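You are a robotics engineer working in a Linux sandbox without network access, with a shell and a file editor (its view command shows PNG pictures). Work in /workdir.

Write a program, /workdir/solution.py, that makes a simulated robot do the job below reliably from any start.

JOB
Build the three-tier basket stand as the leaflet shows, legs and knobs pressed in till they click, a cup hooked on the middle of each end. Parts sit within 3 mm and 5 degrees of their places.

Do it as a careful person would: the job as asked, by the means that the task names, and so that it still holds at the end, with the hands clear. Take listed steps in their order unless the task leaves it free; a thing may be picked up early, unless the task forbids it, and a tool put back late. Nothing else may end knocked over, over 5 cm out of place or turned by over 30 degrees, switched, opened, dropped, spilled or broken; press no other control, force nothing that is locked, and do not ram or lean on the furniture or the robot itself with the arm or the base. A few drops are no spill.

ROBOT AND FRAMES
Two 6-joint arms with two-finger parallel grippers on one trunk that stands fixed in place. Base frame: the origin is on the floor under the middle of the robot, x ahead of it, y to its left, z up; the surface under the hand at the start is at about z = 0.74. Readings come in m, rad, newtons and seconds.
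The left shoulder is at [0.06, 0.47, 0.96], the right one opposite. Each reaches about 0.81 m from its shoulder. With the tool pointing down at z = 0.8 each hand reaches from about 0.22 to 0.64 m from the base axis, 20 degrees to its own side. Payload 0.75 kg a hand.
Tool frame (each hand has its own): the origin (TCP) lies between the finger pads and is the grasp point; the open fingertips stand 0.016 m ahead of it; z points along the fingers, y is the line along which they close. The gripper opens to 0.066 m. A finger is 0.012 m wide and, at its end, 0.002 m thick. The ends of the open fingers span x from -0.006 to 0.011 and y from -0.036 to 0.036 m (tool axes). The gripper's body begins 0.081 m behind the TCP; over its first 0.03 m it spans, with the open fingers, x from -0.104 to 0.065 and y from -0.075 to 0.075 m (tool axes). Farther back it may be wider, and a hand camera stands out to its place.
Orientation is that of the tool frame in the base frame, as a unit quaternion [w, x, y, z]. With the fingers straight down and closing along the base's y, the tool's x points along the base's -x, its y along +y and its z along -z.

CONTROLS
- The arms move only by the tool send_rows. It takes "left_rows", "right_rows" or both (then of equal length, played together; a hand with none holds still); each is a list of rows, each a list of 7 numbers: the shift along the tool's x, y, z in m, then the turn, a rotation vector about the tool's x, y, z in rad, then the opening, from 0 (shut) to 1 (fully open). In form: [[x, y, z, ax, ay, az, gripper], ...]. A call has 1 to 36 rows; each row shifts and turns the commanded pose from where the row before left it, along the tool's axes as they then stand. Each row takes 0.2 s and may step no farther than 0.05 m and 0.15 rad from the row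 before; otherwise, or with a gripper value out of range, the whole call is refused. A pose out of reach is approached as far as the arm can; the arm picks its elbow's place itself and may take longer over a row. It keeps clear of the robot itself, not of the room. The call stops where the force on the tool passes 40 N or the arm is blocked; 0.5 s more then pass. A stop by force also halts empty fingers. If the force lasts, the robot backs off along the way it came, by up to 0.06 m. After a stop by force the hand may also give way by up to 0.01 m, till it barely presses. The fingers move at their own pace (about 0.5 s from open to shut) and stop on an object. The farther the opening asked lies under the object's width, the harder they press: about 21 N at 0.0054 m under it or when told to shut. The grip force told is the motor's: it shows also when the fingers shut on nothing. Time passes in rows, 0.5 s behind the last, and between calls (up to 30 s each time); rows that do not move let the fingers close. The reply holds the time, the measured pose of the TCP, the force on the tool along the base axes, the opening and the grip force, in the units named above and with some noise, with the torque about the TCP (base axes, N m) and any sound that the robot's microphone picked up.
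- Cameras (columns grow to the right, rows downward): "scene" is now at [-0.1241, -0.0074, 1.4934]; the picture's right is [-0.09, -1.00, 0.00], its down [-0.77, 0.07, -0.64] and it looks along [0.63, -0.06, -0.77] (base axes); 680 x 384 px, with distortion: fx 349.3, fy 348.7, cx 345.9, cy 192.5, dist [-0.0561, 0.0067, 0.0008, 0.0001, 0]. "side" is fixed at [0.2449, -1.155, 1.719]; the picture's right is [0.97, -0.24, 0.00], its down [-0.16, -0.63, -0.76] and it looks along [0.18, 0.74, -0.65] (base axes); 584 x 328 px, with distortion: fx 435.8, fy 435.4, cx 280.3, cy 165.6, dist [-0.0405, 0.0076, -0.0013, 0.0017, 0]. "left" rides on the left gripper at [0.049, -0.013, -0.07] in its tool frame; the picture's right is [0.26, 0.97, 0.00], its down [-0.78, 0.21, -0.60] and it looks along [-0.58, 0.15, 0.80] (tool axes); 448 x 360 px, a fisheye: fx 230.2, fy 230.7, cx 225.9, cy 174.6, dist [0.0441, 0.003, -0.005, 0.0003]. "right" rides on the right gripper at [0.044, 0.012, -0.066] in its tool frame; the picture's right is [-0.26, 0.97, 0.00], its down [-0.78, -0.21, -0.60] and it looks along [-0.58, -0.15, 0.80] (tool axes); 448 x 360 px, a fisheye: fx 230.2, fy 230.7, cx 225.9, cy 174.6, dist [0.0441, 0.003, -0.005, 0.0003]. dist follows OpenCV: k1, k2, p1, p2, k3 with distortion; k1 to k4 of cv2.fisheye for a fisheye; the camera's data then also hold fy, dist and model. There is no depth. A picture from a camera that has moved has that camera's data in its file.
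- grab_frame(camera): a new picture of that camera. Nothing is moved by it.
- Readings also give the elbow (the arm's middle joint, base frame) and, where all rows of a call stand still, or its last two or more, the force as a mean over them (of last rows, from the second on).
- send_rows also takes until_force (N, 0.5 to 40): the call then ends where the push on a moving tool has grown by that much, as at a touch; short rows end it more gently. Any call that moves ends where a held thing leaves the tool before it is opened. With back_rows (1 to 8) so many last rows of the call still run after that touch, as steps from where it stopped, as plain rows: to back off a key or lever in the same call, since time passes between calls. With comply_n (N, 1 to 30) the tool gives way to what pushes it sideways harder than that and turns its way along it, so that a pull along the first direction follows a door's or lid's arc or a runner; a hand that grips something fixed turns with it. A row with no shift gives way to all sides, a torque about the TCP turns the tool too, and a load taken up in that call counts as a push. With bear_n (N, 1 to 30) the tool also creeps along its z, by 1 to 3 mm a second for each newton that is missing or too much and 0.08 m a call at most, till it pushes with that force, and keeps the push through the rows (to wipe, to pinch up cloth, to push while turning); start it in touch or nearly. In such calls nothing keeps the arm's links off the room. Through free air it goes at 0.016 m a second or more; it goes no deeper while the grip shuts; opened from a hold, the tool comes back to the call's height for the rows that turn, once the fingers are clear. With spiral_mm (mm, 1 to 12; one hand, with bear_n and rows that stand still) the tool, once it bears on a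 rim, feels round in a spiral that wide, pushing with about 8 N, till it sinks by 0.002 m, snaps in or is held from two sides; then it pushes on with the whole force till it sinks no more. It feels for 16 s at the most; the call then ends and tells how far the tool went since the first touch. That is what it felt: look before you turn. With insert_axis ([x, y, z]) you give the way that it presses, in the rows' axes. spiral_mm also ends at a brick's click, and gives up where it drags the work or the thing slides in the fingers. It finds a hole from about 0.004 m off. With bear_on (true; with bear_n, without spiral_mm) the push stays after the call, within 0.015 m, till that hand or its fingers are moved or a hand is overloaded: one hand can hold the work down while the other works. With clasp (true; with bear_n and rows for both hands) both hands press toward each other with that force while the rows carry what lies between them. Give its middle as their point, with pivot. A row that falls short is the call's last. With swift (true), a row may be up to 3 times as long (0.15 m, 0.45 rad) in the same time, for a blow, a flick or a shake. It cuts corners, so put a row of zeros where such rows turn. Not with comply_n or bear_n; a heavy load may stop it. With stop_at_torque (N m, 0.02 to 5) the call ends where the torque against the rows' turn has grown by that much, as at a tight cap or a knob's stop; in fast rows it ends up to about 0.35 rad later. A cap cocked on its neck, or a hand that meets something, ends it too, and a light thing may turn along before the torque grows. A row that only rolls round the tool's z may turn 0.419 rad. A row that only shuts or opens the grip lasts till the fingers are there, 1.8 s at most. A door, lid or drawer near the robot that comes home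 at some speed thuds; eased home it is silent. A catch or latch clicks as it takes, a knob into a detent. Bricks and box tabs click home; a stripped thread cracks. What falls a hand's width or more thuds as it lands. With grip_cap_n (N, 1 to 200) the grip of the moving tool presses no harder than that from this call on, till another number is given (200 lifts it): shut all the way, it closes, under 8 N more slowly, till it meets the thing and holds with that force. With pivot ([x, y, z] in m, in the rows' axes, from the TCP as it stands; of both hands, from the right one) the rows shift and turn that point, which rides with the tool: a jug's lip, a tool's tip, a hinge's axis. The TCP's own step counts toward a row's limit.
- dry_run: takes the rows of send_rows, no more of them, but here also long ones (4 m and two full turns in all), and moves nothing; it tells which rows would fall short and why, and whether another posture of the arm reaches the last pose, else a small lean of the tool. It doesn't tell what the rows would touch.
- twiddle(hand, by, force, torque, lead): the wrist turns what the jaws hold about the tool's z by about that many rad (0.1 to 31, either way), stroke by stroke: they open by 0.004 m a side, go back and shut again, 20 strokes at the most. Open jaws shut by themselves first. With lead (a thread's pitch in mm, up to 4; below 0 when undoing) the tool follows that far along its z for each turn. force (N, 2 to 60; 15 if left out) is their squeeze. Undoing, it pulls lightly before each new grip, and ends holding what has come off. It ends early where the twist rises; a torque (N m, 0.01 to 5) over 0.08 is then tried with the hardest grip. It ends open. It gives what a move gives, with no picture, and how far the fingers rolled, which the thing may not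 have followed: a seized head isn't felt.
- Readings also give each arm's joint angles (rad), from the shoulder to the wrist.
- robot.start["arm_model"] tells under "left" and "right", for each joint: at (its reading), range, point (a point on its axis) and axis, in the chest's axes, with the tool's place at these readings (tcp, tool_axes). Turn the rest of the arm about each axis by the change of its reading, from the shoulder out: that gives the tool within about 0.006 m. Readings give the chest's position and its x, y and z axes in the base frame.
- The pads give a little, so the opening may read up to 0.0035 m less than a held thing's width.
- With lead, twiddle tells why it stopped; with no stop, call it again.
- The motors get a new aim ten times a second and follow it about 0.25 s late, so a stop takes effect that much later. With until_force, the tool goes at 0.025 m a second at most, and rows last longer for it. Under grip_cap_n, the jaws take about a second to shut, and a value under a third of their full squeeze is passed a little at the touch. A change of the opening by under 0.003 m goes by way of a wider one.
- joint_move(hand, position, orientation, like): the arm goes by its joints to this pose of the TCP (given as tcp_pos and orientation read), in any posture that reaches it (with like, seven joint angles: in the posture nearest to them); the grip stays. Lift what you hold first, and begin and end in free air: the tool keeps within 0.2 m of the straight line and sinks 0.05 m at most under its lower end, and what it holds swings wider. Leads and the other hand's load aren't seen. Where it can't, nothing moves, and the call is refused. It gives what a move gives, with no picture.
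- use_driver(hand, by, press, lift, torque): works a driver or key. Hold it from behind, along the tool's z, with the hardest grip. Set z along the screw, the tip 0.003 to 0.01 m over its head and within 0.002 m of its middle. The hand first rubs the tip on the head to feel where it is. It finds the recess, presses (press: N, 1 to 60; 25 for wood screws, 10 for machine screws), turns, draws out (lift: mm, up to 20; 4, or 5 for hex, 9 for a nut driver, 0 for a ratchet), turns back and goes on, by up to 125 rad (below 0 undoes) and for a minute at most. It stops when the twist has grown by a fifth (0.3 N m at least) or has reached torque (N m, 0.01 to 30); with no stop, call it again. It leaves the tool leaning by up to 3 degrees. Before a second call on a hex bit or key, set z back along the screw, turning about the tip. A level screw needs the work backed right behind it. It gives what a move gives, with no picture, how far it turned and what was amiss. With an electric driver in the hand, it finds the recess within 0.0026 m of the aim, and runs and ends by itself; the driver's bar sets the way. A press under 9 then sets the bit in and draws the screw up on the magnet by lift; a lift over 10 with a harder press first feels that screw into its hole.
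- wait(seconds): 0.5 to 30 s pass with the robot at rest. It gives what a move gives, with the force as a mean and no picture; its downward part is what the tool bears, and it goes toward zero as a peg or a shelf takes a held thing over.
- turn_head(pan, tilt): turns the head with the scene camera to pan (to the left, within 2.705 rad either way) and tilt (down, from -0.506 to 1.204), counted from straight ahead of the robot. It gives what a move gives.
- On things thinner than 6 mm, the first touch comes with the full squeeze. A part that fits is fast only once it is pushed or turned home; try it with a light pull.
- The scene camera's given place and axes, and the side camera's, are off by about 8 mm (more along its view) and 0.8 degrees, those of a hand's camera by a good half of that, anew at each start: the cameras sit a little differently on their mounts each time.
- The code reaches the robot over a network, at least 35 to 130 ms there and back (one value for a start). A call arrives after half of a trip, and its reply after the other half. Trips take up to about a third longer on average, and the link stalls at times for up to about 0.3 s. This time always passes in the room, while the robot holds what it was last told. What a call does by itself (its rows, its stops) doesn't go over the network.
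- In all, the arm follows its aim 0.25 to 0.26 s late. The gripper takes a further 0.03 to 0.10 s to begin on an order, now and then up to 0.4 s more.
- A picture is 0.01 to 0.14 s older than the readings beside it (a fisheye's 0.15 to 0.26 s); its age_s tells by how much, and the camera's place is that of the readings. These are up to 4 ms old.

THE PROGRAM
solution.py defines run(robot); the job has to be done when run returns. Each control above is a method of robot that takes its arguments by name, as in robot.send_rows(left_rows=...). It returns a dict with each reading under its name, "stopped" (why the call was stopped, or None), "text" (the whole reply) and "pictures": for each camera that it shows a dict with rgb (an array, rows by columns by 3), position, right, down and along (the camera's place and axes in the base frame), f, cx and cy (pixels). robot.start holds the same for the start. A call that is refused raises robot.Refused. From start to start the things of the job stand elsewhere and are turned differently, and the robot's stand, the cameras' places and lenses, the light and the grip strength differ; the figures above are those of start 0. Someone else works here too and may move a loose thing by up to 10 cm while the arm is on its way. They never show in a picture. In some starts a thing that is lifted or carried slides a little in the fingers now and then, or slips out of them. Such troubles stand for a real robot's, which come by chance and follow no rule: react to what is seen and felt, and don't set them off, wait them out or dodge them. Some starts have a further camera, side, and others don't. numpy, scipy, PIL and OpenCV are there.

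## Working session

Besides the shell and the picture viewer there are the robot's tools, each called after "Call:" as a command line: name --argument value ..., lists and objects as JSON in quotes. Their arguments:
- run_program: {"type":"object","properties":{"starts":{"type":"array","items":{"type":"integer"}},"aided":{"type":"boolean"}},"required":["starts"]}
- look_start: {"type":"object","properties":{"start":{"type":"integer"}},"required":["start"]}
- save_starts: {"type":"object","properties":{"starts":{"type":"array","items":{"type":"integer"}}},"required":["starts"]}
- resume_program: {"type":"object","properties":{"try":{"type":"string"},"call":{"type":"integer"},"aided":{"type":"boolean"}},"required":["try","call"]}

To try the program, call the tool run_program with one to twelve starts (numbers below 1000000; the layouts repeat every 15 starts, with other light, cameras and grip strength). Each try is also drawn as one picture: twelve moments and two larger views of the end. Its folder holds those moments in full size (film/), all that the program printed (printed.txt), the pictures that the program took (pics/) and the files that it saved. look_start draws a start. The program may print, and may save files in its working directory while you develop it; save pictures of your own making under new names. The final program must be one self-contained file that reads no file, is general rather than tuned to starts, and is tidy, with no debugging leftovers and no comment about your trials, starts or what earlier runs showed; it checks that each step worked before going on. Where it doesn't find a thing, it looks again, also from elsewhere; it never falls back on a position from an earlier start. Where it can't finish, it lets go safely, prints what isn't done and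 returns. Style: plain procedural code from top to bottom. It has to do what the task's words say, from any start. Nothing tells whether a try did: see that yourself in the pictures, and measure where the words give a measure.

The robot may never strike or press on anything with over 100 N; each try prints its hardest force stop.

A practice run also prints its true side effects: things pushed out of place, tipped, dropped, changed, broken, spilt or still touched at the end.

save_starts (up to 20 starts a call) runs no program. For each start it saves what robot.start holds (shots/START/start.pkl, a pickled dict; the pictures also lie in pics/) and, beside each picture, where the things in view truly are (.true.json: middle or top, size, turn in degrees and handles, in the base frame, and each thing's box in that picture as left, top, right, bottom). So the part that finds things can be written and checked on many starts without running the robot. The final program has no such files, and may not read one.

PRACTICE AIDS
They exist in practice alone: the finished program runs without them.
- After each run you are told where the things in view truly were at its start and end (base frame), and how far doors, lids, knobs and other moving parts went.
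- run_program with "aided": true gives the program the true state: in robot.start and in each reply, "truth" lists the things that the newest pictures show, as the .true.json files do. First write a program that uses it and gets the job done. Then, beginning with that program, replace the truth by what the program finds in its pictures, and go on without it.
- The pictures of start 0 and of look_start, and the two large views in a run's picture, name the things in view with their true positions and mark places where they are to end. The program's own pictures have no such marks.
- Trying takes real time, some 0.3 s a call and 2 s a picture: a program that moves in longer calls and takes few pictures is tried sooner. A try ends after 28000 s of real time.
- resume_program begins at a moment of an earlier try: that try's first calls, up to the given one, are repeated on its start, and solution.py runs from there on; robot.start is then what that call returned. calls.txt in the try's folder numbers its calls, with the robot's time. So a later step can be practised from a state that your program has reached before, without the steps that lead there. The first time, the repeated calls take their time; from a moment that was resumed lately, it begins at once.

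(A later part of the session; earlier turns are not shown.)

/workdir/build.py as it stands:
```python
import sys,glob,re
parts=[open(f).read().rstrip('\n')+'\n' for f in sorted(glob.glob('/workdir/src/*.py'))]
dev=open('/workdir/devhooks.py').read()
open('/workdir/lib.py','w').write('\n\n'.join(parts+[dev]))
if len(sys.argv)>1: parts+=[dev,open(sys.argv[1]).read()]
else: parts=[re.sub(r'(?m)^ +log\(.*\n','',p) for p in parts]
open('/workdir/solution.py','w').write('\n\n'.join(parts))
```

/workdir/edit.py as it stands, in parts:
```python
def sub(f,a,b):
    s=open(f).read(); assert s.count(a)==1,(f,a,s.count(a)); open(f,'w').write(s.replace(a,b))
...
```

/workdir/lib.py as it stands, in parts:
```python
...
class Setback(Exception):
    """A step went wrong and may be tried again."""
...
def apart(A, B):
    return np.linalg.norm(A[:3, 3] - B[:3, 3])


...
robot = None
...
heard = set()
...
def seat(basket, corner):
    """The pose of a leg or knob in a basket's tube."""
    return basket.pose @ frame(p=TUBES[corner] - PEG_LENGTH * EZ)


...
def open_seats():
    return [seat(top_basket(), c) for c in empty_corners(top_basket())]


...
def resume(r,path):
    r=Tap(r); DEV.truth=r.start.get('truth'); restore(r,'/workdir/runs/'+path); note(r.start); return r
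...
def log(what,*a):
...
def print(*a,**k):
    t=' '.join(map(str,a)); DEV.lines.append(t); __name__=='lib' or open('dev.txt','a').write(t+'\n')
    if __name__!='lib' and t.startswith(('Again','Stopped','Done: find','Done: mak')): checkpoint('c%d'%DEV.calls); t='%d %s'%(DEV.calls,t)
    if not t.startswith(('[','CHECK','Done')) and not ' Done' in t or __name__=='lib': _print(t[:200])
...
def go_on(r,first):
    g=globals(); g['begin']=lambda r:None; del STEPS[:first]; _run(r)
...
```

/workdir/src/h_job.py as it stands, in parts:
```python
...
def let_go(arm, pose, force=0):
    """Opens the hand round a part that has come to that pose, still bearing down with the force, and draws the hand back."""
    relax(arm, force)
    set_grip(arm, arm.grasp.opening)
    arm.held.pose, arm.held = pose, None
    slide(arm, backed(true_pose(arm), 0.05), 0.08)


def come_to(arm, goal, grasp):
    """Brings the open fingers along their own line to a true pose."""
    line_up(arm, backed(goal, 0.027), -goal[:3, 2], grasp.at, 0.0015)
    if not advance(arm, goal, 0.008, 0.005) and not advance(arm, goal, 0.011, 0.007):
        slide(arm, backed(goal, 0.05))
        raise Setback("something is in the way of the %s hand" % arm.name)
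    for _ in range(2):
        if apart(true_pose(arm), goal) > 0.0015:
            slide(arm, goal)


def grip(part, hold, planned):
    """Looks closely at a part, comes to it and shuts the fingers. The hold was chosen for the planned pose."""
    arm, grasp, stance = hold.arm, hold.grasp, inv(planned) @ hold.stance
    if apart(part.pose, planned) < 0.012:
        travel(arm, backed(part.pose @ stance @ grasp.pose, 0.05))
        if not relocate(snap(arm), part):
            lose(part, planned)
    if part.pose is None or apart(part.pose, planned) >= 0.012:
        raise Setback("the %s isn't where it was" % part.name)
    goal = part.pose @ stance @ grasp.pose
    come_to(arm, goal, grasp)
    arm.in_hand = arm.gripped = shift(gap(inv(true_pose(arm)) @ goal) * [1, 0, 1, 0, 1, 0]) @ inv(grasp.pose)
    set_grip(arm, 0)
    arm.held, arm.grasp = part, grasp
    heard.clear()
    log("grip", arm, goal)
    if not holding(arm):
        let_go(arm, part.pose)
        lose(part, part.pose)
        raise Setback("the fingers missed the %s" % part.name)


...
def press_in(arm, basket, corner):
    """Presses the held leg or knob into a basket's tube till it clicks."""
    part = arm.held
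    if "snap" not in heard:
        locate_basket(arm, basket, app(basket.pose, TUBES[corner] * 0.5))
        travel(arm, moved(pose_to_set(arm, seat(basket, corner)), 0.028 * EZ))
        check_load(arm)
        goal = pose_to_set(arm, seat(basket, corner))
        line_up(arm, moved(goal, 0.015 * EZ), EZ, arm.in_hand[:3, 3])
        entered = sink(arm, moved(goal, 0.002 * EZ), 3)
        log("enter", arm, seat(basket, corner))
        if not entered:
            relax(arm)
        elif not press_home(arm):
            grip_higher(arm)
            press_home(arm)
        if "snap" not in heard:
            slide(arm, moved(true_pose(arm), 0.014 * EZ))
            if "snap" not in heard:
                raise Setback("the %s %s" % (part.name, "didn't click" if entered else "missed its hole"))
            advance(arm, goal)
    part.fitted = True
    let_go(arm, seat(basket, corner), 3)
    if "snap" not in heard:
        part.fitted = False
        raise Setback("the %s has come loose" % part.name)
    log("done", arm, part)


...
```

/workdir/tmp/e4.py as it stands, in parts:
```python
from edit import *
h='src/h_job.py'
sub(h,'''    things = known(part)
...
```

View /workdir/tmp/a.png

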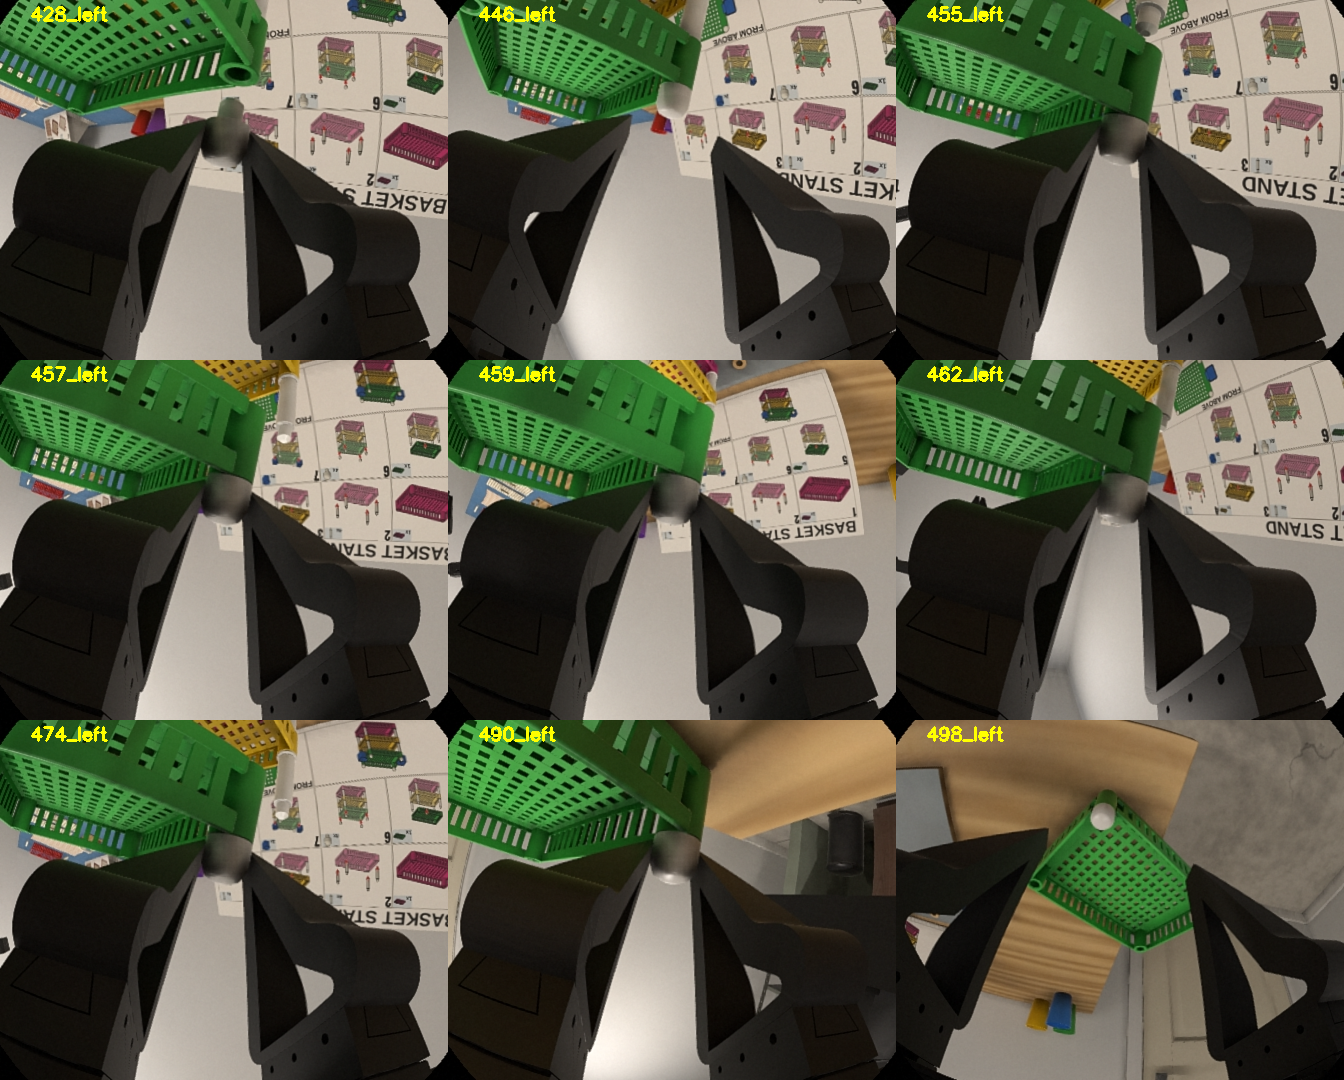

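```bash
cd /workdir && cat src/e_plan.py
```

```text
# ---------------------------------------------------------------- the parts and the room

LEG_LENGTH, PEG_LENGTH, TIER = 0.086, 0.012, 0.095
CUP_HALF, CUP_HEIGHT, HOOK_REACH = np.array([0.0175, 0.025]), 0.045, 0.0255
BOUNDS = {"leg": ([-0.01, -0.01, 0], [0.01, 0.01, LEG_LENGTH]), "knob": ([-0.01, -0.01, 0], [0.01, 0.01, 0.03]),
          "cup": ([-CUP_HALF[0], -CUP_HALF[1], 0], [HOOK_REACH, CUP_HALF[1], CUP_HEIGHT]),
          "basket": ([*-HALF, 0], [*HALF, RIM]), "holder": ([-0.012, -0.012, 0], [0.012, 0.012, 0.013])}

parts = []
baskets = {}
scenery = []

MAP_STEP = 0.003
MAP = np.stack(np.meshgrid(np.arange(0.16, 0.86, MAP_STEP), np.arange(-0.74, 0.74, MAP_STEP), indexing="ij"), -1)
bench = SimpleNamespace(top=TABLE_HEIGHT + MAT_THICKNESS, table=None, mat=np.ones(MAP.shape[:2], bool))


def map_cell(P):
    cell = np.clip(np.round((P[..., :2] - MAP[0, 0]) / MAP_STEP).astype(int), 0, np.subtract(MAP.shape[:2], 1))
    return cell[..., 0], cell[..., 1]


def ground(P):
    """The height of the mat or the table under places."""
    return bench.top - MAT_THICKNESS * ~bench.mat[map_cell(P)]


def floor_under(P):
    """The height of what lies open from above at places: the table, the mat or a basket's floor."""
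    height = ground(P)
    for M in (b.pose for b in baskets.values() if b.pose is not None):
        inside = (np.abs((P[..., :2] - M[:2, 3]) @ M[:2, :2]) < WALL).all(-1)
        height = np.where(inside, np.maximum(height, M[2, 3] + GRID_HEIGHT), height)
    return height


def lattice(low, high, step):
    axes = [np.linspace(a, b, 1 + int(np.ceil((b - a) / step))) for a, b in zip(low, high)]
    return np.stack(np.meshgrid(*axes), -1).reshape(-1, 3)


def balls(centres, radius):
    return np.c_[centres, np.full(len(centres), radius)]


def open_box(half, height, step):
    P = lattice([*-half, 0.002], [*half, height - 0.002], step)
    return balls(P[(P[:, 2] < 0.003) | np.any(np.abs(P[:, :2]) > half - 1e-4, axis=1)], 0.002)


BALLS = {"leg": balls(lattice([0, 0, 0.008], [0, 0, 0.078], 0.008), 0.009),
         "knob": balls(lattice([0, 0, 0.008], [0, 0, 0.021], 0.008), 0.01),
         "cup": np.vstack([open_box(CUP_HALF - 0.002, CUP_HEIGHT, 0.01),
                           balls(lattice([0.023, -0.01, 0.03], [0.023, 0.01, 0.042], 0.007), 0.003)]),
         "basket": np.vstack([open_box(WALL, RIM, 0.011), balls(TUBES - 0.007 * EZ, 0.008)]),
         "holder": balls(lattice([-0.005, -0.005, 0.008], [0.005, 0.005, 0.008], 0.01), 0.0055)}


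DECK_FRONT, DECK_TOP = 0.185, 0.84
ROBOT_BODY = np.vstack([balls(lattice([0, -0.55, 0], [0, 0.55, 0], 0.02) + [DECK_FRONT - 0.03, 0, DECK_TOP - 0.03], 0.03),
                        balls([[0.06, -0.47, 0.89], [0.06, 0.47, 0.89]], 0.13)])


def new_part(kind, pose, colour=None):
    name = (colour + " " if colour else "") + kind
    part = SimpleNamespace(kind=kind, pose=pose, colour=colour, name=name, fitted=False, taken_from=pose)
    parts.append(part)
    return part


def lose(part, place):
    """Notes that a part's place isn't known any more, and where to seek it first."""
    part.pose, part.last, part.fitted = None, place, False


def placed(shape, pose):
    return np.c_[app(pose, shape[:, :3]), shape[:, 3]]


def known(*without):
    """The parts that are in no hand and whose places are known."""
    left_out = list(without) + [arm.held for arm in arms.values()]
    return [p for p in parts if p.pose is not None and not any(p is x for x in left_out)]


def obstacles(*without):
    """Balls that cover what stands in the room."""
    return np.vstack([ROBOT_BODY] + scenery + [placed(BALLS[p.kind], p.pose) for p in known(*without)])


def spacing(some, others):
    """The least gap between two sets of balls; below zero where they overlap."""
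    return (cdist(some[:, :3], others[:, :3]) - some[:, 3:] - others[:, 3]).min()


def box(low, high):
    """The six planes of a box; a point's height over the highest is its distance."""
    return np.c_[np.vstack([np.eye(3), -np.eye(3)]), np.r_[np.negative(high), low]]


def box_corners(low, high):
    return np.array(list(itertools.product(*zip(low, high))), float)


def finger(opening, s):
    planes = np.array([[1, 0, 0.2, -0.0122], [-1, 0, 0.35, -0.0067], [0, s, 0.42, -0.0082 - opening / 2],
                       [0, -s, 0, opening / 2], [0, 0, 1, -0.015], [0, 0, -1, -0.081]])
    return planes / np.linalg.norm(planes[:, :3], axis=1, keepdims=True)


HAND_BOXES = [([-0.104, -0.075, -0.125], [0.065, 0.075, -0.081]), ([0.03, -0.025, -0.081], [0.06, 0.025, -0.06]),
              ([-0.045, -0.045, -0.24], [0.045, 0.045, -0.125])]
HAND_PLANES = [box(*b) for b in HAND_BOXES]
HAND_CORNERS = np.vstack([box_corners(*b) for b in HAND_BOXES])
BODY_MARGIN = 0.004
CUP_BOXES = [([*-CUP_HALF, 0], [*CUP_HALF, CUP_HEIGHT]), ([0, -0.014, 0.03], [HOOK_REACH, 0.014, CUP_HEIGHT])]


def clearance(M, opening, room, load=None):
    """How far the hand at a true pose stays from the room; load is a held part and its pose in the tool."""
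    P = app(inv(M), room[:, :3])
    near = np.abs(P + [0, 0, 0.06]).max(1) - room[:, 3] < (0.21 if load is None or load[0].kind != "basket" else 0.33)
    P, radius = np.c_[P[near], np.ones(near.sum())], room[near, 3]
    shapes = [finger(opening, 1), finger(opening, -1)] + [p + [0, 0, 0, -BODY_MARGIN] for p in HAND_PLANES]
    corners = [HAND_CORNERS, box_corners([-0.002, -opening / 2, 0.015], [0.01, opening / 2, 0.015])]
    if load is not None:
        shapes += [box(*bounds) @ inv(load[1]) for bounds in (CUP_BOXES if load[0].kind == "cup" else [BOUNDS[load[0].kind]])]
        corners.append(app(load[1], box_corners(*BOUNDS[load[0].kind])))
    corners = app(M, np.vstack(corners))
    heights = corners[:, 2] - np.where(corners[:, 0] < DECK_FRONT, DECK_TOP, ground(corners))
    return ((np.array(shapes) @ P.T).max(1) - radius).min(initial=heights.min())


def between_pads(M, opening, room):
    """Whether the fingers would shut on something of the room."""
    return (abs(app(inv(M), room[:, :3]) - [0.0035, 0, 0.0025]) < [0.0075, opening / 2, 0.0125]).all(1).any()


def arm_balls(arm, M):
    """Balls that cover an arm whose tool has the true pose M."""
    points = chain(arm, ik(arm, M))[1]
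    return np.vstack([balls(np.linspace(points[2], points[3], 7), 0.05), balls(np.linspace(points[3], M[:3, 3], 6), 0.05),
                      balls(app(M, HAND_CORNERS[:8] * [0.7, 0.7, 1]), 0.04)])


def surroundings(arm):
    """Balls that cover the room and the other arm with its load."""
    partner, M = other(arm), true_pose(other(arm))
    load = [] if partner.held is None else [placed(BALLS[partner.held.kind], M @ partner.in_hand)]
    return np.vstack([obstacles(), arm_balls(partner, M)] + load)


def load_of(arm):
    return None if arm.held is None else (arm.held, arm.in_hand)


# ---------------------------------------------------------------- planning

PAD, FINGERTIP, NAIL, NAIL_END = np.array([[0.003, 0, 0], [0.004, 0, 0.0095], [0.004, 0, 0.011], [0.007, 0, 0.0135]])


def new_grasp(point, azimuth, tilt, width, opening, cost, at=PAD, rough=False):
    """A grasp: the tool's pose in the part's frame, the width held, and the opening with which to come and go.

    A rough one is good only for carrying a fallen part into the open.
    """
    R = pointing(azimuth, tilt)
    return SimpleNamespace(pose=frame(R, point - R @ at), at=at, width=width, opening=opening, cost=cost, rough=rough)


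def askew_grasp(azimuth, tilt):
    """A rough grasp of a lying knob from any side."""
    askew = abs(np.sin(azimuth))
    grasp = new_grasp(np.array([0.0197 - 0.0047 * askew ** 3, 0, 0.001]), azimuth, tilt, 0.02 + 0.01 * askew,
                      0.032 + 0.012 * askew, 1 + 0.5 * abs(np.sin(2 * azimuth)), NAIL, True)
    grasp.pose = frame(rot_y(-np.pi / 2)) @ grasp.pose
    return grasp


ACROSS, ALONG = (-np.pi / 2, np.pi / 2), (0, np.pi)
GRASPS = {
    "leg": [new_grasp(0.052 * EZ, 0, t, 0.016, 0.034, abs(t - 0.5)) for t in np.arange(0.2, 1.11, 0.1)]
    + [new_grasp(0.052 * EZ, 0, t, 0.016, 0.03, 1.5, NAIL) for t in np.arange(0.8, 1.61, 0.1)]
    + [new_grasp(z * EZ, 0, s * t, 0.02, 0.026, 2 + 20 * abs(z - 0.043), NAIL, True)
       for z in (0.006, 0.024, 0.043, 0.064, 0.079) for s in (-1, 1) for t in np.linspace(0.6, 2.54, 9)],
    "knob": [new_grasp(0.0197 * EZ, 0, t, 0.02, 0.038, 0.5 * abs(t - 0.4), FINGERTIP) for t in np.arange(0, 1.61, 0.1)]
    + [new_grasp(0.0197 * EZ, 0, t, 0.02, 0.034, 1.2, FINGERTIP) for t in (-1.5, -1.3, -1.1, -0.9, -0.7)]
    + [new_grasp(0.018 * EZ, 0, s * t, 0.02, 0.032, 1.5, NAIL, True) for s in (-1, 1) for t in (1.9, 2.2, 2.5, 2.8)]
    + [askew_grasp(a, t) for a in np.arange(16) * np.pi / 8 for t in (0, 0.35, 0.65, 0.8, 0.95)],
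    "basket": [new_grasp([x, s * WALL[1], 0.027], a, t, 0.0027, 0.026, 6 * abs(x) + 0.3 * t)
               for x in (-0.05, -0.025, 0, 0.025, 0.05) for s in (-1, 1) for a in ALONG for t in (0, 0.2, 0.4, 0.6)]
    + [new_grasp([s * WALL[0], y, 0.027], a, t, 0.0027, 0.026, 0.3 + 6 * abs(y) + 0.3 * t)
       for y in (-0.02, 0, 0.02) for s in (-1, 1) for a in ACROSS for t in (0, 0.2, 0.4, 0.6)],
    "cup": [new_grasp([-0.004 * t * np.cos(a), 0, 0.033], a, t, 0.05, 0.066, 0.3 * t)
            for a in ALONG for t in (0, 0.2, 0.4, 0.6, 0.8, 0.95, 1.1)]
    + [new_grasp([0.004, -0.006 * t * np.sin(a), 0.036], a, t, 0.043, 0.06, 0.3 + 0.3 * abs(t) + (t < 0), FINGERTIP)
       for a in ACROSS for t in (-0.7, -0.6, -0.5, 0, 0.2, 0.4, 0.5, 0.6, 0.7, 0.8, 0.95, 1.1)]
    + [new_grasp([0, 0, 0.025], a, t, width, 0.066, 2, FINGERTIP) for azimuths, width in ((ALONG, 0.05), (ACROSS, 0.036))
       for a in azimuths for t in (-2.7, -2.3, -1.9, -1.5, -1.1, 1.0, 1.3, 1.45, 1.6, 2.0, 2.4, 2.75, 3.1)],
}
SPINS = {"leg": 36, "knob": 36, "basket": 2, "cup": 1}


def strain(arm, M):
    """How awkward a true pose is for an arm; infinite if it is out of reach."""
    q = ik(arm, M)
    room = np.minimum(q - LOWEST, HIGHEST - q)
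    if room.min() < 0:
        return np.inf
    return 0.25 * q[3] ** 2 + 0.03 * q[5] ** 2 + np.exp(-room / 0.12).sum()


def backed(M, distance):
    return moved(M, -distance * M[:3, 2])


def best_stance(arm, part, grasp, pose, room):
    """The cost and the part's pose, of all that look alike, at which a grasp is easiest."""
    count, best = SPINS[part.kind], (np.inf, None)
    if grasp.rough and lean(pose) < 0.5:
        return best
    alike = pose @ np.array([frame(rot_z(2 * np.pi * k / count)) for k in range(count)])
    tools = alike @ grasp.pose
    upright = np.flatnonzero((tools[:, 2, 2] < 0.1) & (abs(tools[:, 2, 1]) < 0.5))
    for cost, k in sorted((strain(arm, tools[k]) + 3 * abs(tools[k, 2, 1]), k) for k in upright):
        if cost >= best[0]:
            break
        M = tools[k]
        ways = [M, backed(M, 0.025), backed(M, 0.05), moved(M, 0.025 * EZ)]
        if clearance(M, grasp.opening, room) > 0.001:
            free = min(clearance(W, grasp.opening, room) for W in ways)
            cost = max(strain(arm, W) for W in ways) + 3 * abs(M[2, 1]) + 3 * np.exp(-free / 0.003)
            if free > 0.001 and cost < best[0]:
                best = cost, alike[k]
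    return best


def holds(part):
    """Each hand with each grasp of a part."""
    return [SimpleNamespace(arm=arm, grasp=grasp, cost=grasp.cost, stance=None)
            for arm in arms.values() for grasp in GRASPS[part.kind]]


def present_hold(arm):
    grasp = SimpleNamespace(pose=inv(arm.in_hand), opening=arm.grasp.opening, rough=arm.grasp.rough)
    return SimpleNamespace(arm=arm, grasp=grasp, cost=0, stance=None)


def serving(choices, part, pose, room):
    """Those of some holds that serve at a pose of the part too, the easiest first. Each keeps its first stance."""
    found = []
    for c in choices:
        cost, stance = best_stance(c.arm, part, c.grasp, pose, room)
        if stance is not None:
            stance = stance if c.stance is None else c.stance
            found.append(SimpleNamespace(arm=c.arm, grasp=c.grasp, cost=c.cost + cost, stance=stance))
    return sorted(found, key=lambda c: c.cost)


def free_way(arm, path, room, ends, margin):
    """Whether a way keeps the margin from the room; less will do near ends that have less."""
    for a, b in zip(path, path[1:]):
        for q in np.linspace(a, b, 2 + int(np.abs(b - a).max() / 0.035))[1:]:
            M = true_pose(arm, q)
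            wanted = min(least + 0.25 * np.linalg.norm(M[:3, 3] - place) for place, least in ends)
            if clearance(M, arm.opening, room, load_of(arm)) < min(wanted, margin):
                return False
    return True


def plan_way(arm, goal):
    """Joint angles that lead through free air to the goal's, or None."""
    room, ends, detours = surroundings(arm), [], []
    for q in (arm.q, goal):
        M = true_pose(arm, q)
        ends.append((M[:3, 3], clearance(M, arm.opening, room, load_of(arm)) - 0.004))
        inward = unit((arm.shoulder - M[:3, 3]) * [1, 1, 0])
        stops = [moved(M, up * EZ + back * inward) for up in (0, 0.04, 0.09, 0.15, 0.23, 0.3) for back in (0, 0.05, 0.12, 0.2)]
        stops += [backed(M, 0.06), moved(backed(M, 0.06), 0.1 * EZ), frame(pointing(heading(-inward), 0.7), M[:3, 3] + 0.2 * EZ)]
        detours.append([q] + [readings(arm, stop) for stop in stops[1:] if reachable(arm, stop)])
    narrowest = np.clip(min(ends[0][1], ends[1][1]) + 0.003, -0.002, 0.003)
    for margin in (0.022, 0.012, 0.005, narrowest) if ends[1][1] > -0.006 else ():
        outs = [q for q in detours[0] if free_way(arm, [arm.q, q], room, ends, margin)]
        ins = [q for q in detours[1] if free_way(arm, [q, goal], room, ends, margin)]
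        paths = [[arm.q, a, b, goal] for a in outs for b in ins]
        for path in sorted(paths, key=lambda p: np.linalg.norm(np.diff(p, axis=0) * [1, 1, 1, 0.3, 0.5, 0.2], axis=1).sum()):
            if free_way(arm, path[1:3], room, ends, margin):
                return [b for a, b in zip(path, path[1:]) if np.any(a != b)]
    return None


def go_to(arm, M):
    """Moves the tool round whatever is in the way to a true pose. False if there is no way."""
    goal = readings(arm, M)
    path = plan_way(arm, goal) if reachable(arm, M) else None
    if path is not None:
        follow(arm, path or [goal])
    return path is not None


def travel(arm, M):
    if not go_to(arm, M):
        raise Setback("the %s hand finds no free way" % arm.name)


def park(arm):
    rest = frame(pointing(arm.side * 0.3, 0), [0.33, -arm.side * 0.45, 1.05])
    if apart(true_pose(arm), rest) > 0.03:
        travel(arm, rest)


def seat(basket, corner):
    """The pose of a leg or knob in a basket's tube."""
    return basket.pose @ frame(p=TUBES[corner] - PEG_LENGTH * EZ)


def empty_corners(basket):
    return [c for c in range(4) if all(apart(p.pose, seat(basket, c)) > 0.005 for p in parts if p.fitted)]


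def hanger(basket, end):
    """The pose of a cup that hangs on the middle of a basket's end."""
    return basket.pose @ frame(rot_z(np.pi * (end > 0)), [end * (HALF[0] + CUP_HALF[0] + 0.0005), 0, RIM - 0.0428])
```

```bash
cd /workdir && grep -l -i "pop" runs/*/printed.txt | wc -l; grep -h -i "pop" runs/*/printed.txt | sed 's/[0-9.]\+/N/g' | cut -c1-200 | sort | uniq -c | sort -rn | head -20; cat devhooks.py | head -120
```

```text
0
# ---- dev hooks
import pickle, time, sys, os
np.set_printoptions(linewidth=200, suppress=True, precision=1)
DEV = SimpleNamespace(calls=0, pics=[], truth=None, t=0)
class Tap:
    def __init__(s, r): s.r = r; s.start = r.start; s.Refused = r.Refused
    def __getattr__(s, n):
        f = getattr(s.r, n)
        def g(**k):
            DEV.calls += 1; r = f(**k)
            if r.get('truth'): DEV.truth = r['truth']
            if 't' in r: DEV.t = r['t']
            DEV.reply = r
            if r.get('heard') or r.get('stopped'): print('[%d] %s HEARD %s STOPPED %s'%(DEV.calls,n,r.get('heard'),r.get('stopped')))
            return r
        return g
_snap = snap
def snap(arm):
    p = _snap(arm); p['call'] = DEV.calls; p['truth'] = DEV.truth; DEV.pics.append(dict(p)); return p
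STATE = ['arms', 'baskets', 'parts', 'scenery', 'bench']
def checkpoint(name):
    g = globals(); pickle.dump({k: g[k] for k in STATE if k in g}, open(f'ck_{name}.pkl', 'wb')); print('CHECKPOINT', name, 'call', DEV.calls, 't', DEV.t, 'cpu %.0f'%time.process_time())
def restore(r, path):
    global robot
    robot = r; g = globals()
    for k, v in pickle.load(open(path, 'rb')).items():
        if isinstance(v, dict): g[k].clear(); g[k].update(v)
        elif isinstance(v, list): g[k][:] = v
        else: g[k].__dict__.update(v.__dict__)
    for a in arms.values(): a.__dict__.setdefault('grey',np.ones(3))
def dump():
    for p in DEV.pics: p.pop('tensor',None); p.pop('grain',None)
    pickle.dump(DEV.pics, open('pics.pkl', 'wb')); pickle.dump(DEV.log, open('log.pkl', 'wb')); pickle.dump(DEV.moves, open('moves.pkl', 'wb'))
def truth(name, near=None):
    c = [t for t in DEV.truth if name in t['name']]
    return c if near is None else min(c, key=lambda t: np.linalg.norm(np.subtract(t['centre'][:len(near)], near)))
def mm(v): return np.round(np.asarray(v) * 1000, 1)
def resume(r,path):
    r=Tap(r); DEV.truth=r.start.get('truth'); restore(r,'/workdir/runs/'+path); note(r.start); return r
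def rectify(pic,origin,e1,e2,w,h,step=0.0002):
    x,y=np.meshgrid(np.arange(-w,w+1e-9,step),np.arange(h,-h-1e-9,-step))
    P=np.asarray(origin)+x[...,None]*e1+y[...,None]*e2
    im=np.ascontiguousarray(pixels(pic['rgb'],project(pic,app(inv(eye(pic)),P))))
    for k in range(-int(h*100),int(h*100)+1):
        v=int(round((h-k*0.01)/step)); cv2.line(im,(0,v),(8,v),(255,255,0),1); cv2.putText(im,'%.0f'%(np.dot(origin,e2)*1000+k*10),(9,v+4),0,0.35,(255,255,0),1)
    for k in range(-int(w*100),int(w*100)+1):
        u=int(round((w+k*0.01)/step)); cv2.line(im,(u,0),(u,8),(255,255,0),1)
    return im
def side_view(pic,c,w,h,step=0.0002):
    d=unit((np.asarray(c)-eye(pic)[:3,3])*[1,1,0]); return rectify(pic,c,np.cross(d,EZ),EZ,w,h,step)
def save_row(name,ims):
    H=max(i.shape[0] for i in ims); cv2.imwrite(name,np.hstack([np.pad(i,((0,H-i.shape[0]),(0,3),(0,0))) for i in ims])[...,::-1])
def tpose(t,off=(0,0.002,0)):
    return frame(rot_z(np.radians(t['yaw'])),np.array([*t['centre'][:2],t['foot_top_z'][0]])+off)
def hear():
    h=list(heard); heard.clear(); return h
def tell(t): return '%s %s yaw %.0f tilt %d z %s'%(t['name'][:6],t['centre'],t['yaw'],t['tilt'],t['foot_top_z'])
def draw(p,kind,pose,things=(),size=80,zoom=4,also=None):
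    M=inv(eye(p))@pose; c=project(p,app(M,np.mean(BOUNDS[kind],0)))
    im=cv2.resize(cv2.getRectSubPix(p['rgb'],(size,size),tuple(map(float,c))),None,fx=zoom,fy=zoom,interpolation=cv2.INTER_CUBIC)
    for X,col in ((also,(0,255,255)),(pose,(255,0,0))):
        if X is None: continue
        P,D,con=outline(p,kind,X,things)
        for uv in (project(p,app(inv(eye(p))@X,P))-c+size/2)*zoom-0.5: cv2.circle(im,tuple(np.round(uv*16).astype(int)),14,col,-1,cv2.LINE_AA,4)
    return im
DEV.log=[]; DEV.moves=[]; DEV.sounds=[]
def log(what,*a):
    import copy
    if what in('relocate','load'):
        part,pics,pose,score=a[:4]; old=a[4] if len(a)>4 else part.pose; arm=arms[pics[0]['hand']]; A=true_pose(arm)[:3,:3] if what=='load' else np.eye(3)
        d=np.r_[A.T@(pose-old)[:3,3],A.T@gap(pose@inv(old))[3:]]; txt='%s %.2f %s'%(part.kind,score,mm(d))
        if what=='load' and DEV.truth and truth(part.kind): t=truth(part.kind,middle(part.kind,pose)); txt+=' true %s tilt %d/%d'%(mm(np.subtract(t['centre'],middle(part.kind,pose))),t['tilt'],np.degrees(lean(pose)))
        DEV.log.append(dict(what=what,kind=part.kind,pic={k:v for k,v in pics[0].items() if k not in('tensor','grain')},pose=pose,old=old,score=score,call=DEV.calls))
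    elif what=='grip': txt='%.1f %s'%(a[0].opening*1000,mm((inv(a[1])@true_pose(a[0]))[:3,3]))
    elif what=='move':
        arm,path,speed,free=a; DEV.moves.append(dict(call=DEV.calls,hand=arm.name,path=np.array(path),q=arm.q,c=arm.command,speed=speed,free=free,droop=arm.droop,drag=arm.drag,force=arm.force,opening=arm.opening)); return
    elif what=='found': txt=a[0]+' '+' '.join('%.2f%s%s/%d'%(s,'' if possible(a[0],M) else 'x',mm(M[:3,3]).round(),np.degrees(lean(M))) for s,M in sorted(a[1],key=lambda f:-f[0])[:(10 if len([p for p in parts if p.pose is None])>2 else 4)])
    elif what in('lineup','advance','stir'):
        arm,d=a; out=unit((true_pose(arm)[:3,3]-arm.shoulder)*[1,1,0]); A=np.array([out,np.cross(EZ,out),EZ]); txt='%s F%s'%(mm(A@d),(A@arm.force).round())
    elif what=='close': txt='None' if a[1] is None else '%s %s'%(mm(gap(inv(a[0].pose)@levelled(a[1]))),a[1].count)
    elif what=='hung':
        pics,b,H,pose,score=a; txt='%d %.2f %s'%(len(pics),score,mm(gap(inv(H)@pose)))
        if DEV.truth and truth('green') and truth('cup'): txt+=' true %s'%mm(gap(inv(tpose(truth('cup',H[:3,3]),(0,0,0)))@tpose(truth('green')[0],(0,0,0))))[:3]
    elif what=='relay': txt='%s by %s cost %.2f tilt %.1f to %s lean %.1f'%(a[0].name,a[1].arm.name,a[1].cost,np.pi-lean(a[1].grasp.pose),mm(a[2][:3,3]),lean(a[2]))
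    elif what=='plan':
        if a[2] is not None: return
        part,p=a[:2]; txt='%s at %s '%(part.name,mm(part.pose[:3,3]))+('NONE' if p is None else '%s cost %.2f tilt %.1f'%(p.arm.name,p.cost,np.pi-lean(p.grasp.pose)))
    elif what in('enter','press'):
        arm,place=a; txt='%s F%s %s'%(mm(app(true_pose(arm),arm.in_hand[:3,3])-place[:3,3]),arm.force,heard)
    elif what=='done':
        arm,part=a; txt=part.name; checkpoint('%s%d'%(part.kind,sum(p.fitted and p.kind==part.kind for p in parts)))
    elif what=='held': txt='None' if a[1] is None else '%s %s'%(mm(gap(inv(a[0])@eye(a[1].picture)@a[1].pose)),a[1].count)
    elif what=='ease': txt='%s %s %.2f'%(a[0].kind,mm(a[0].pose[:3,3]),a[1])
    else: txt=' '.join(map(str,a))
    print('[%d] %s %s'%(DEV.calls,what,txt))
def loadpic(path):
    import json
    d=json.load(open(path[:-4]+'.json')); p=dict(d); p['rgb']=cv2.imread(path)[...,::-1].copy(); h=path[:-4].split('_')[-1]; p['file']=path
    if h in arms: p.update(hand=h,q=ik(arms[h],camera_frame(p)@inv(arms[h].stated_mount)))
    return p
_print=print
DEV.lines=[]
def print(*a,**k):
    t=' '.join(map(str,a)); DEV.lines.append(t); __name__=='lib' or open('dev.txt','a').write(t+'\n')
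    if __name__!='lib' and t.startswith(('Again','Stopped','Done: find','Done: mak')): checkpoint('c%d'%DEV.calls); t='%d %s'%(DEV.calls,t)
    if not t.startswith(('[','CHECK','Done')) and not ' Done' in t or __name__=='lib': _print(t[:200])
_run=run
def go_on(r,first):
    g=globals(); g['begin']=lambda r:None; del STEPS[:first]; _run(r)
def run(r):
    try: test(r)
    except (GiveUp,Setback) as e: print('FAILED',repr(e),'call',DEV.calls)
    finally: dump(); print('end call',DEV.calls,'t',DEV.t,'cpu %.0f'%time.process_time(),'MB',__import__('resource').getrusage(0).ru_maxrss//1024)
```

```bash
cd /workdir && grep -H "HEARD" runs/*/dev.txt | sed 's/.*HEARD//' | sed 's/[0-9.]\+/N/g' | cut -c1-160 | sort | uniq -c | sort -rn | head -20; echo; grep -H "HEARD.*pop" runs/*/dev.txt | cut -c1-200
```

```text
    977  snap STOPPED None
     21  thud STOPPED None
      3  thud STOPPED stopped in row N (right hand): the held thing left the tool; the commanded pose is now the measured one
      3  pop STOPPED None
      3  None STOPPED stopped in row N (left hand): the force on the tool passed its limit at N N (the readings are from after the stop) (hand on the robot's body); the
      2  thud STOPPED stopped in row N (left hand): the held thing left the tool; the commanded pose is now the measured one
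      1  thud, thud, thud STOPPED None
      1  None STOPPED stopped in row N (right hand): the held thing left the tool; the commanded pose is now the measured one
      1  None STOPPED stopped in row N (left hand): the force on the tool passed its limit at N N (the readings are from after the stop); the commanded pose is now the 
      1  None STOPPED stopped in row N (left hand): the arm was blocked (hand on the robot's body); the commanded pose is now the measured one
      1  None STOPPED stopped (left hand): the force on the tool passed its limit at N N (the readings are from after the stop); the commanded pose is now the measured 
      1  None STOPPED stopped (left hand): the force on the tool passed its limit at N N (the readings are from after the stop) (hand on the robot's body); the commande

runs/040_start42/dev.txt:[583] send_rows HEARD pop STOPPED None
runs/050_start60/dev.txt:[435] send_rows HEARD pop STOPPED None
runs/055_start96/dev.txt:[479] send_rows HEARD pop STOPPED None
```

```bash
cd /workdir && for r in "040_start42 583" "050_start60 435" "055_start96 479"; do set -- $r; echo "== $1"; grep -n "HEARD pop" runs/$1/dev.txt | cut -d: -f1 | while read n; do sed -n "$((n-14)),$((n+34))p" runs/$1/dev.txt | grep -v "lineup\|CHECK" | cut -c1-150; done; done
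```

```text
== 040_start42
[571] load knob 0.38 [-1.   0.1 -1.   0.1  0.2 -0.1] true [ 2.7 -2.4 -0.6] tilt 1/0
[576] advance [-0.2  0.1 -0.2] F[2. 0. 1.]
[577] advance [-0.3 -0.1  2.3] F[ 2. -1.  2.]
[578] advance [-0.1 -0.4  3.2] F[-0.  0.  1.]
[579] advance [ 0.4 -0.1 -1.7] F[4. 0. 4.]
[580] advance [ 0.  -0.2  0.9] F[2. 1. 2.]
[580] enter [ 0.  -0.2  2.9] F[ 1.5 -0.7  2. ] set()
[581] press [-0.1 -0.2  2.8] F[ 3.8 -2.9  5.2] set()
[582] send_rows HEARD snap STOPPED None
[582] press [-0.3  0.8  2.3] F[ 2.3 -2.4  7.8] {'snap'}
[583] send_rows HEARD pop STOPPED None
[585] done knob
[585] plan knob at [ 441.8 -244.   749. ] right cost 1.06 tilt 0.7
[588] relocate knob 0.64 [ 0.5 -0.8  0.   0.  -0.  -0. ]
[591] advance [-0.1 -0.3  0.6] F[-1.  1.  1.]
[592] advance [-2.3  0.3 -1.5] F[-4.  1.  2.]
[593] advance [ 0.8  1.2 -1. ] F[-2. -1.  1.]
[594] advance [-0.9 -0.6  0.7] F[-3.  1.  1.]
[595] grip 18.0 [-0.2 -0.   0.1]
[597] load knob 0.61 [-0.4  0.1 -0.6 -0.1  0.2  0. ] true [ 1.3 -1.5 -0.1] tilt 1/0
[601] load knob 0.44 [-0.   0.4 -0.1 -0.   0.1  0. ] true [ 1.5 -2.   0.3] tilt 0/0
[605] advance [-0.2 -1.1  0.3] F[ 2. -0.  2.]
[606] advance [-0.6  0.2 -0.3] F[1. 0. 1.]
[607] advance [-0.2  0.5  1.2] F[ 1. -0.  2.]
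[608] advance [-0.1  0.7 -1.1] F[ 1. -0.  1.]
[609] advance [-0.1 -0.8 -0.6] F[0. 0. 2.]
[609] enter [ 0.3 -0.8  1.4] F[0.  0.3 2.3] set()
[610] send_rows HEARD snap STOPPED None
[610] press [-0.  -0.5  0.1] F[ 0.  -1.   6.6] {'snap'}
[613] done knob
[613] plan knob at [388.8 -96.6 748.4] right cost 1.16 tilt 0.7
[615] relocate knob 0.62 [ 0.4  0.5  0.5  0.   0.  -0. ]
[618] advance [-0.9  0.7 -0.1] F[-4. -1.  2.]
[619] advance [-1.5 -0.2 -0.1] F[-3. -0.  2.]
[620] advance [ 0.5 -1.  -0.4] F[-3. -0.  2.]
[621] advance [-0.4 -0.8  0.4] F[-4. -1.  2.]
== 050_start60
[421] advance [ 0.3 -0.1 -0.5] F[ 2. -0.  1.]
[422] advance [ 0.1 -0.2 -0.3] F[-2. -1.  0.]
[423] advance [ 0.4 -0.3  1.6] F[ 0. -0.  1.]
[424] advance [-0.2  0.   1.1] F[1. 0. 1.]
[425] advance [-0.1  0.4  0.3] F[ 2. -0.  3.]
[425] enter [0.2 0.4 2.3] F[ 1.1 -1.7  2.7] set()
[426] press [-0.1  1.  -1.4] F[ 0.3 -0.1  4. ] set()
[427] press [ 0.2  1.6 -1.6] F[0.7 2.  6.6] set()
[428] press [ 0.3  1.8 -1.8] F[ 1.6 -1.6 10.3] set()
[432] regrip 0.0182
[433] press [ 0.  -0.1 -1. ] F[ 3.5 -2.5  5.7] set()
[434] send_rows HEARD snap STOPPED None
[434] press [ 0.1 -0.  -1.4] F[ 3.1 -1.6  8.6] {'snap'}
[435] send_rows HEARD pop STOPPED None
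Again, since the knob has come loose.
[437] plan knob at [555.7 -18.2 962. ] left cost 1.18 tilt 0.9
[439] relocate knob 0.52 [ 1.7 -0.1  0.6 -0.   0.  -0. ]
[442] advance [ 1.2  1.4 -0.6] F[-7. -0. -2.]
[443] advance [-0.3  0.2 -1.2] F[-7. -1. -0.]
[444] advance [0.  0.8 0. ] F[-8. -1. -1.]
[445] advance [ 0.6 -0.6  1. ] F[-7. -0. -1.]
[446] grip 18.2 [-1.5 -0.8  0. ]
[448] load knob 0.54 [-0.1  0.6 -1.5 -0.1  0.3  0.1]
[452] load knob 0.50 [-0.3  0.5 -0.5 -0.1  0.2  0.2]
[456] advance [0.1 0.1 1.1] F[-0. -0.  1.]
[457] advance [0.4 0.3 3. ] F[5. 0. 2.]
[458] advance [ 1.  -0.1  4.6] F[ 5. -1.  3.]
[459] stir [-2.2  3.7 -7.9] F[-6. -1. -1.]
[460] advance [-0.3  1.7  0.5] F[ 1. -0.  1.]
[461] advance [ 0.3  3.2 -0.9] F[3. 2. 3.]
[461] enter [2.6 2.1 1.1] F[ 3.6 -1.3  2.8] set()
[462] send_rows HEARD snap STOPPED None
[462] press [-0.3  0.6 -1.1] F[ 1.2 -1.   4.4] {'snap'}
[465] done knob
[465] plan knob at [397.7 -60.1 748.2] right cost 1.50 tilt 0.8
[469] relocate knob 0.66 [-0.4  0.2  0.8  0.   0.   0. ]
[472] advance [-1.1 -0.9 -0.5] F[-3. -1.  2.]
[473] advance [-0.8 -0.4 -0.5] F[-2. -1.  1.]
[474] advance [ 0.4 -0.3  0.9] F[-3. -0.  2.]
== 055_start96
[463] advance [-0.1  0.6  0.2] F[-3.  0.  1.]
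[464] grip 18.2 [0.1 0.9 0.8]
[466] load knob 0.49 [-1.1  0.  -2.1  0.   0.2 -0.1]
[470] load knob 0.46 [-1.9 -0.  -0.3  0.   0.2 -0.1]
[473] advance [-0.2 -0.2  0.1] F[-0. -1.  2.]
[474] advance [-0.3 -0.1  0.5] F[0. 0. 1.]
[475] advance [ 0.2 -0.6  1.7] F[-2. -1.  2.]
[476] advance [ 0.7 -0.3 -0.1] F[ 1. -0.  1.]
[477] advance [ 0.  -0.1  1.3] F[4. 1. 1.]
[477] enter [-0.1 -0.1  3.3] F[ 3.  -2.9  1.2] set()
[478] send_rows HEARD snap STOPPED None
[478] press [ 0.1  0.4 -1.8] F[-0.7 -2.3  8.1] {'snap'}
[479] send_rows HEARD pop STOPPED None
Again, since the knob has come loose.
[481] plan knob at [397.8  30.  960.5] right cost 0.70 tilt 0.6
[484] relocate knob 0.56 [ 0.9  1.1  0.6 -0.  -0.   0. ]
[487] advance [-1.2 -1.2  0.3] F[-6. -0. -2.]
[488] advance [-1.3 -1.1 -0.6] F[-6. -0. -1.]
[489] advance [0.1 0.1 0.2] F[-5. -1. -1.]
[490] advance [0.  0.3 0.4] F[-5.  0. -1.]
[491] grip 18.2 [-0.5  0.6  0.1]
[493] load knob 0.51 [-0.   0.  -3.8 -0.1  0.1  0.1]
[497] load knob 0.53 [ 0.2  0.2 -3.5 -0.1  0.2  0. ]
[503] advance [ 0.2 -0.5 -0.1] F[ 3. -0.  2.]
[504] advance [ 0.1 -0.3  2.1] F[-2.  1.  2.]
[505] advance [ 0.5 -0.4  2.5] F[1. 0. 2.]
[506] advance [ 0.2 -0.5  2.5] F[ 3. -0.  1.]
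[506] enter [ 0.6 -0.2  4.5] F[2.2 2.6 0.8] set()
[507] press [-0.7 -0.3 -1.8] F[-0.8  1.5  5.3] set()
[508] press [-1.1 -0.2 -2. ] F[-0.4  1.7  7.9] set()
[509] send_rows HEARD snap STOPPED None
[509] press [-1.4 -0.8 -3.5] F[ 1.4  2.7 11.8] {'snap'}
[512] done knob
Done: the knobs.
[515] plan cup at [ 500.6 -436.   749.5] right cost 0.50 tilt 0.0
[518] relocate cup 0.85 [-0.3  0.1 -0.6  4.2  2.6 -2.8]
```

```bash
cd /workdir; cat > solution.py <<'E'
def run(robot):
    s = robot.start
    print("heard", s.get("heard"), "t", s.get("t"), "force", s.get("left_force"), "tcp", s.get("left_tcp_pos"), "open", s.get("left_opening"))
    r = robot.wait(seconds=0.5)
    print("heard then", r.get("heard"))
    r = robot.grab_frame(camera="left")
    for t in r.get("truth") or []:
        if "knob" in t["name"] or "green" in t["name"]:
            print(t["name"], t["centre"], t["tilt"], t["foot_top_z"])
E
```

```text
(no output)
```

Call:
resume_program --try "061_start131" --call 410 --aided true

```text
start 131: the program ran to its end; ended at 669 s after 2 calls; force stops 0; side effects: tr knob2 is still touched; picture: runs/062_start131/film.png
truly, at the start (base frame, m): yellow tier basket middle [0.41, 0.145, 0.766], turned -90.0 degrees; green tier basket middle [0.403, -0.34, 0.766], turned 97.0 degrees; hook-on cup middle [0.541, -0.474, 0.771], turned 38.0 degrees; hook-on cup middle [0.524, 0.29, 0.768], turned -17.0 degrees; push-in leg middle [0.565, 0.035, 0.793], turned -90.0 degrees; push-in leg middle [0.565, 0.082, 0.793], turned -90.0 degrees; push-in leg middle [0.565, 0.129, 0.793], turned -90.0 degrees; push-in leg middle [0.565, 0.176, 0.793], turned -90.0 degrees; push-in leg middle [0.565, -0.255, 0.793], turned -90.0 degrees;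 push-in leg middle [0.565, -0.302, 0.793], turned -90.0 degrees; push-in leg middle [0.565, -0.349, 0.793], turned -90.0 degrees; push-in leg middle [0.565, -0.396, 0.793], turned -90.0 degrees; corner knob middle [0.287, 0.069, 0.755], turned 90.0 degrees; corner knob middle [0.526, -0.326, 0.764], turned -80.0 degrees; corner knob middle [0.301, 0.102, 0.755], turned 169.0 degrees; corner knob middle [0.317, -0.156, 0.764], turned -178.0 degrees
truly, at the end (base frame, m): yellow tier basket middle [0.499, -0.106, 0.862], turned -89.0 degrees; green tier basket middle [0.499, -0.107, 0.957], turned -89.0 degrees; hook-on cup middle [0.541, -0.474, 0.771], turned 38.0 degrees; hook-on cup middle [0.524, 0.291, 0.768], turned -17.0 degrees; push-in leg middle [0.557, -0.014, 0.815], turned -119.0 degrees; push-in leg middle [0.436, -0.017, 0.815], turned -79.0 degrees; push-in leg middle [0.557, -0.015, 0.91], turned -149.0 degrees; push-in leg middle [0.436, -0.017, 0.91], turned -129.0 degrees; push-in leg middle [0.561, -0.195, 0.815], turned -5.0 degrees; push-in leg middle [0.44, -0.198, 0.815], turned -120.0 degrees; push-in leg middle [0.561, -0.195, 0.91], turned 10.0 degrees; push-in leg middle [0.44, -0.198, 0.91], turned -30.0 degrees; corner knob middle [0.287, 0.069, 0.755], turned 90.0 degrees; corner knob middle [0.526, -0.326, 0.764], turned -80.0 degrees; corner knob middle [0.557, -0.015, 0.978], turned -89.0 degrees; corner knob middle [0.317, -0.156, 0.764], turned -178.0 degrees
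heard snap t 667.4 force [1.2, 0.7, 1.1] tcp [0.5537, -0.0112, 0.9893] open 0.0184
heard then None
green tier basket [0.499, -0.107, 0.957] 0 [0.939, 0.975]
corner knob [0.287, 0.069, 0.755] 0 [0.74, 0.77]
corner knob [0.526, -0.326, 0.764] 0 [0.749, 0.779]
corner knob [0.557, -0.015, 0.978] 0 [0.963, 0.993]
corner knob [0.317, -0.156, 0.764] 0 [0.749, 0.779]
```

```bash
cd /workdir && cat > tmp/e1.py <<'E'
from edit import *
f='src/h_job.py'
sub(f,'''    arm.held, arm.grasp = part, grasp
    heard.clear()
''','''    arm.held, arm.grasp = part, grasp
''')
sub(f,'''def come_to(arm, goal, grasp):''','''def leave_clicked(arm, place):
    """Lets go of a part that has clicked into its place, and listens whether it stays in."""
    part = arm.held
    part.fitted = True
    let_go(arm, place, 3)
    if "snap" not in heard:
        part.fitted = False
        raise Setback("the %s has come loose" % part.name)
    heard.clear()


def come_to(arm, goal, grasp):''')
sub(f,'''    grip(part, hold, planned)
    if part.kind != "basket" or''','''    grip(part, hold, planned)
    for place in open_seats():
        if "snap" in heard and apart(place, part.pose) < 0.01:
            leave_clicked(arm, place)
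            raise Setback("the %s has clicked in where it stood" % part.name)
    heard.clear()
    if part.kind != "basket" or''')
sub(f,'''    part.fitted = True
    let_go(arm, seat(basket, corner), 3)
    if "snap" not in heard:
        part.fitted = False
        raise Setback("the %s has come loose" % part.name)
    log("done", arm, part)''','''    leave_clicked(arm, seat(basket, corner))
    log("done", arm, part)''')
E
PYTHONPATH=. python3 tmp/e1.py && grep -n "heard" src/*.py | grep -v '"snap" not in\|"snap" in'; cat exp20.py; for r in runs/055_*; do echo -n "$(grep -c 'HEARD snap' $r/dev.txt) "; done; echo; grep "CHECKPOINT" runs/055_start96/dev.txt; cat edit.py
```

```text
src/b_arm.py:11:heard = set()
src/b_arm.py:85:    """Notes whether the last thing heard of a catch was that it snapped in or popped out."""
src/b_arm.py:86:    for sound in str(reply.get("heard")).split(","):
src/b_arm.py:88:            heard.add("snap")
src/b_arm.py:90:            heard.discard("snap")
src/h_job.py:83:    heard.clear()
src/h_job.py:132:    heard.clear()
def test(r):
    r=resume(r,'056_start107/ck_c646.pkl')
    go_on(r,5)
12 12 12 12 12 12 12 12 12 13 12 12 
CHECKPOINT c69 call 69 t 113.6 cpu 37
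CHECKPOINT c69 call 69 t 113.6 cpu 38
CHECKPOINT leg1 call 100 t 188.7 cpu 40
CHECKPOINT leg2 call 132 t 237.4 cpu 43
CHECKPOINT leg3 call 160 t 280.6 cpu 45
CHECKPOINT leg4 call 187 t 319.5 cpu 47
CHECKPOINT basket2 call 222 t 380.5 cpu 51
CHECKPOINT leg5 call 249 t 422.5 cpu 53
CHECKPOINT leg6 call 277 t 467.5 cpu 55
CHECKPOINT leg7 call 304 t 505.9 cpu 57
CHECKPOINT leg8 call 331 t 547.5 cpu 60
CHECKPOINT basket3 call 366 t 606.0 cpu 63
CHECKPOINT knob1 call 397 t 649.9 cpu 65
CHECKPOINT knob2 call 425 t 694.5 cpu 67
CHECKPOINT knob3 call 454 t 755.5 cpu 70
CHECKPOINT c481 call 481 t 803.6 cpu 72
CHECKPOINT knob4 call 512 t 854.1 cpu 75
CHECKPOINT cup1 call 552 t 909.8 cpu 78
CHECKPOINT cup2 call 587 t 963.5 cpu 81
def sub(f,a,b):
    s=open(f).read(); assert s.count(a)==1,(f,a,s.count(a)); open(f,'w').write(s.replace(a,b))
def between(f,a,b,new):
    s=open(f).read(); i=s.index(a); j=s.index(b,i) if b else len(s); open(f,'w').write(s[:i]+new+s[j:])
```

```bash
cd /workdir && cat > exp21.py <<'E'
def test(r):
    r=resume(r,'055_start96/ck_knob3.pkl')
    g=globals(); real_let, real_grip, state = let_go, set_grip, []
    def fake_let(arm,pose,force=0):
        real_let(arm,pose,force)
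        if force and not state and 'snap' in heard: state.append(1); heard.discard('snap'); print('FAKE pop')
    def fake_grip(arm,opening):
        real_grip(arm,opening)
        if opening==0 and state==[1]: state.append(2); heard.add('snap'); print('FAKE snap')
    g['let_go'],g['set_grip']=fake_let,fake_grip
    go_on(r,6)
E
python3 build.py exp21.py
```

```text
(no output)
```

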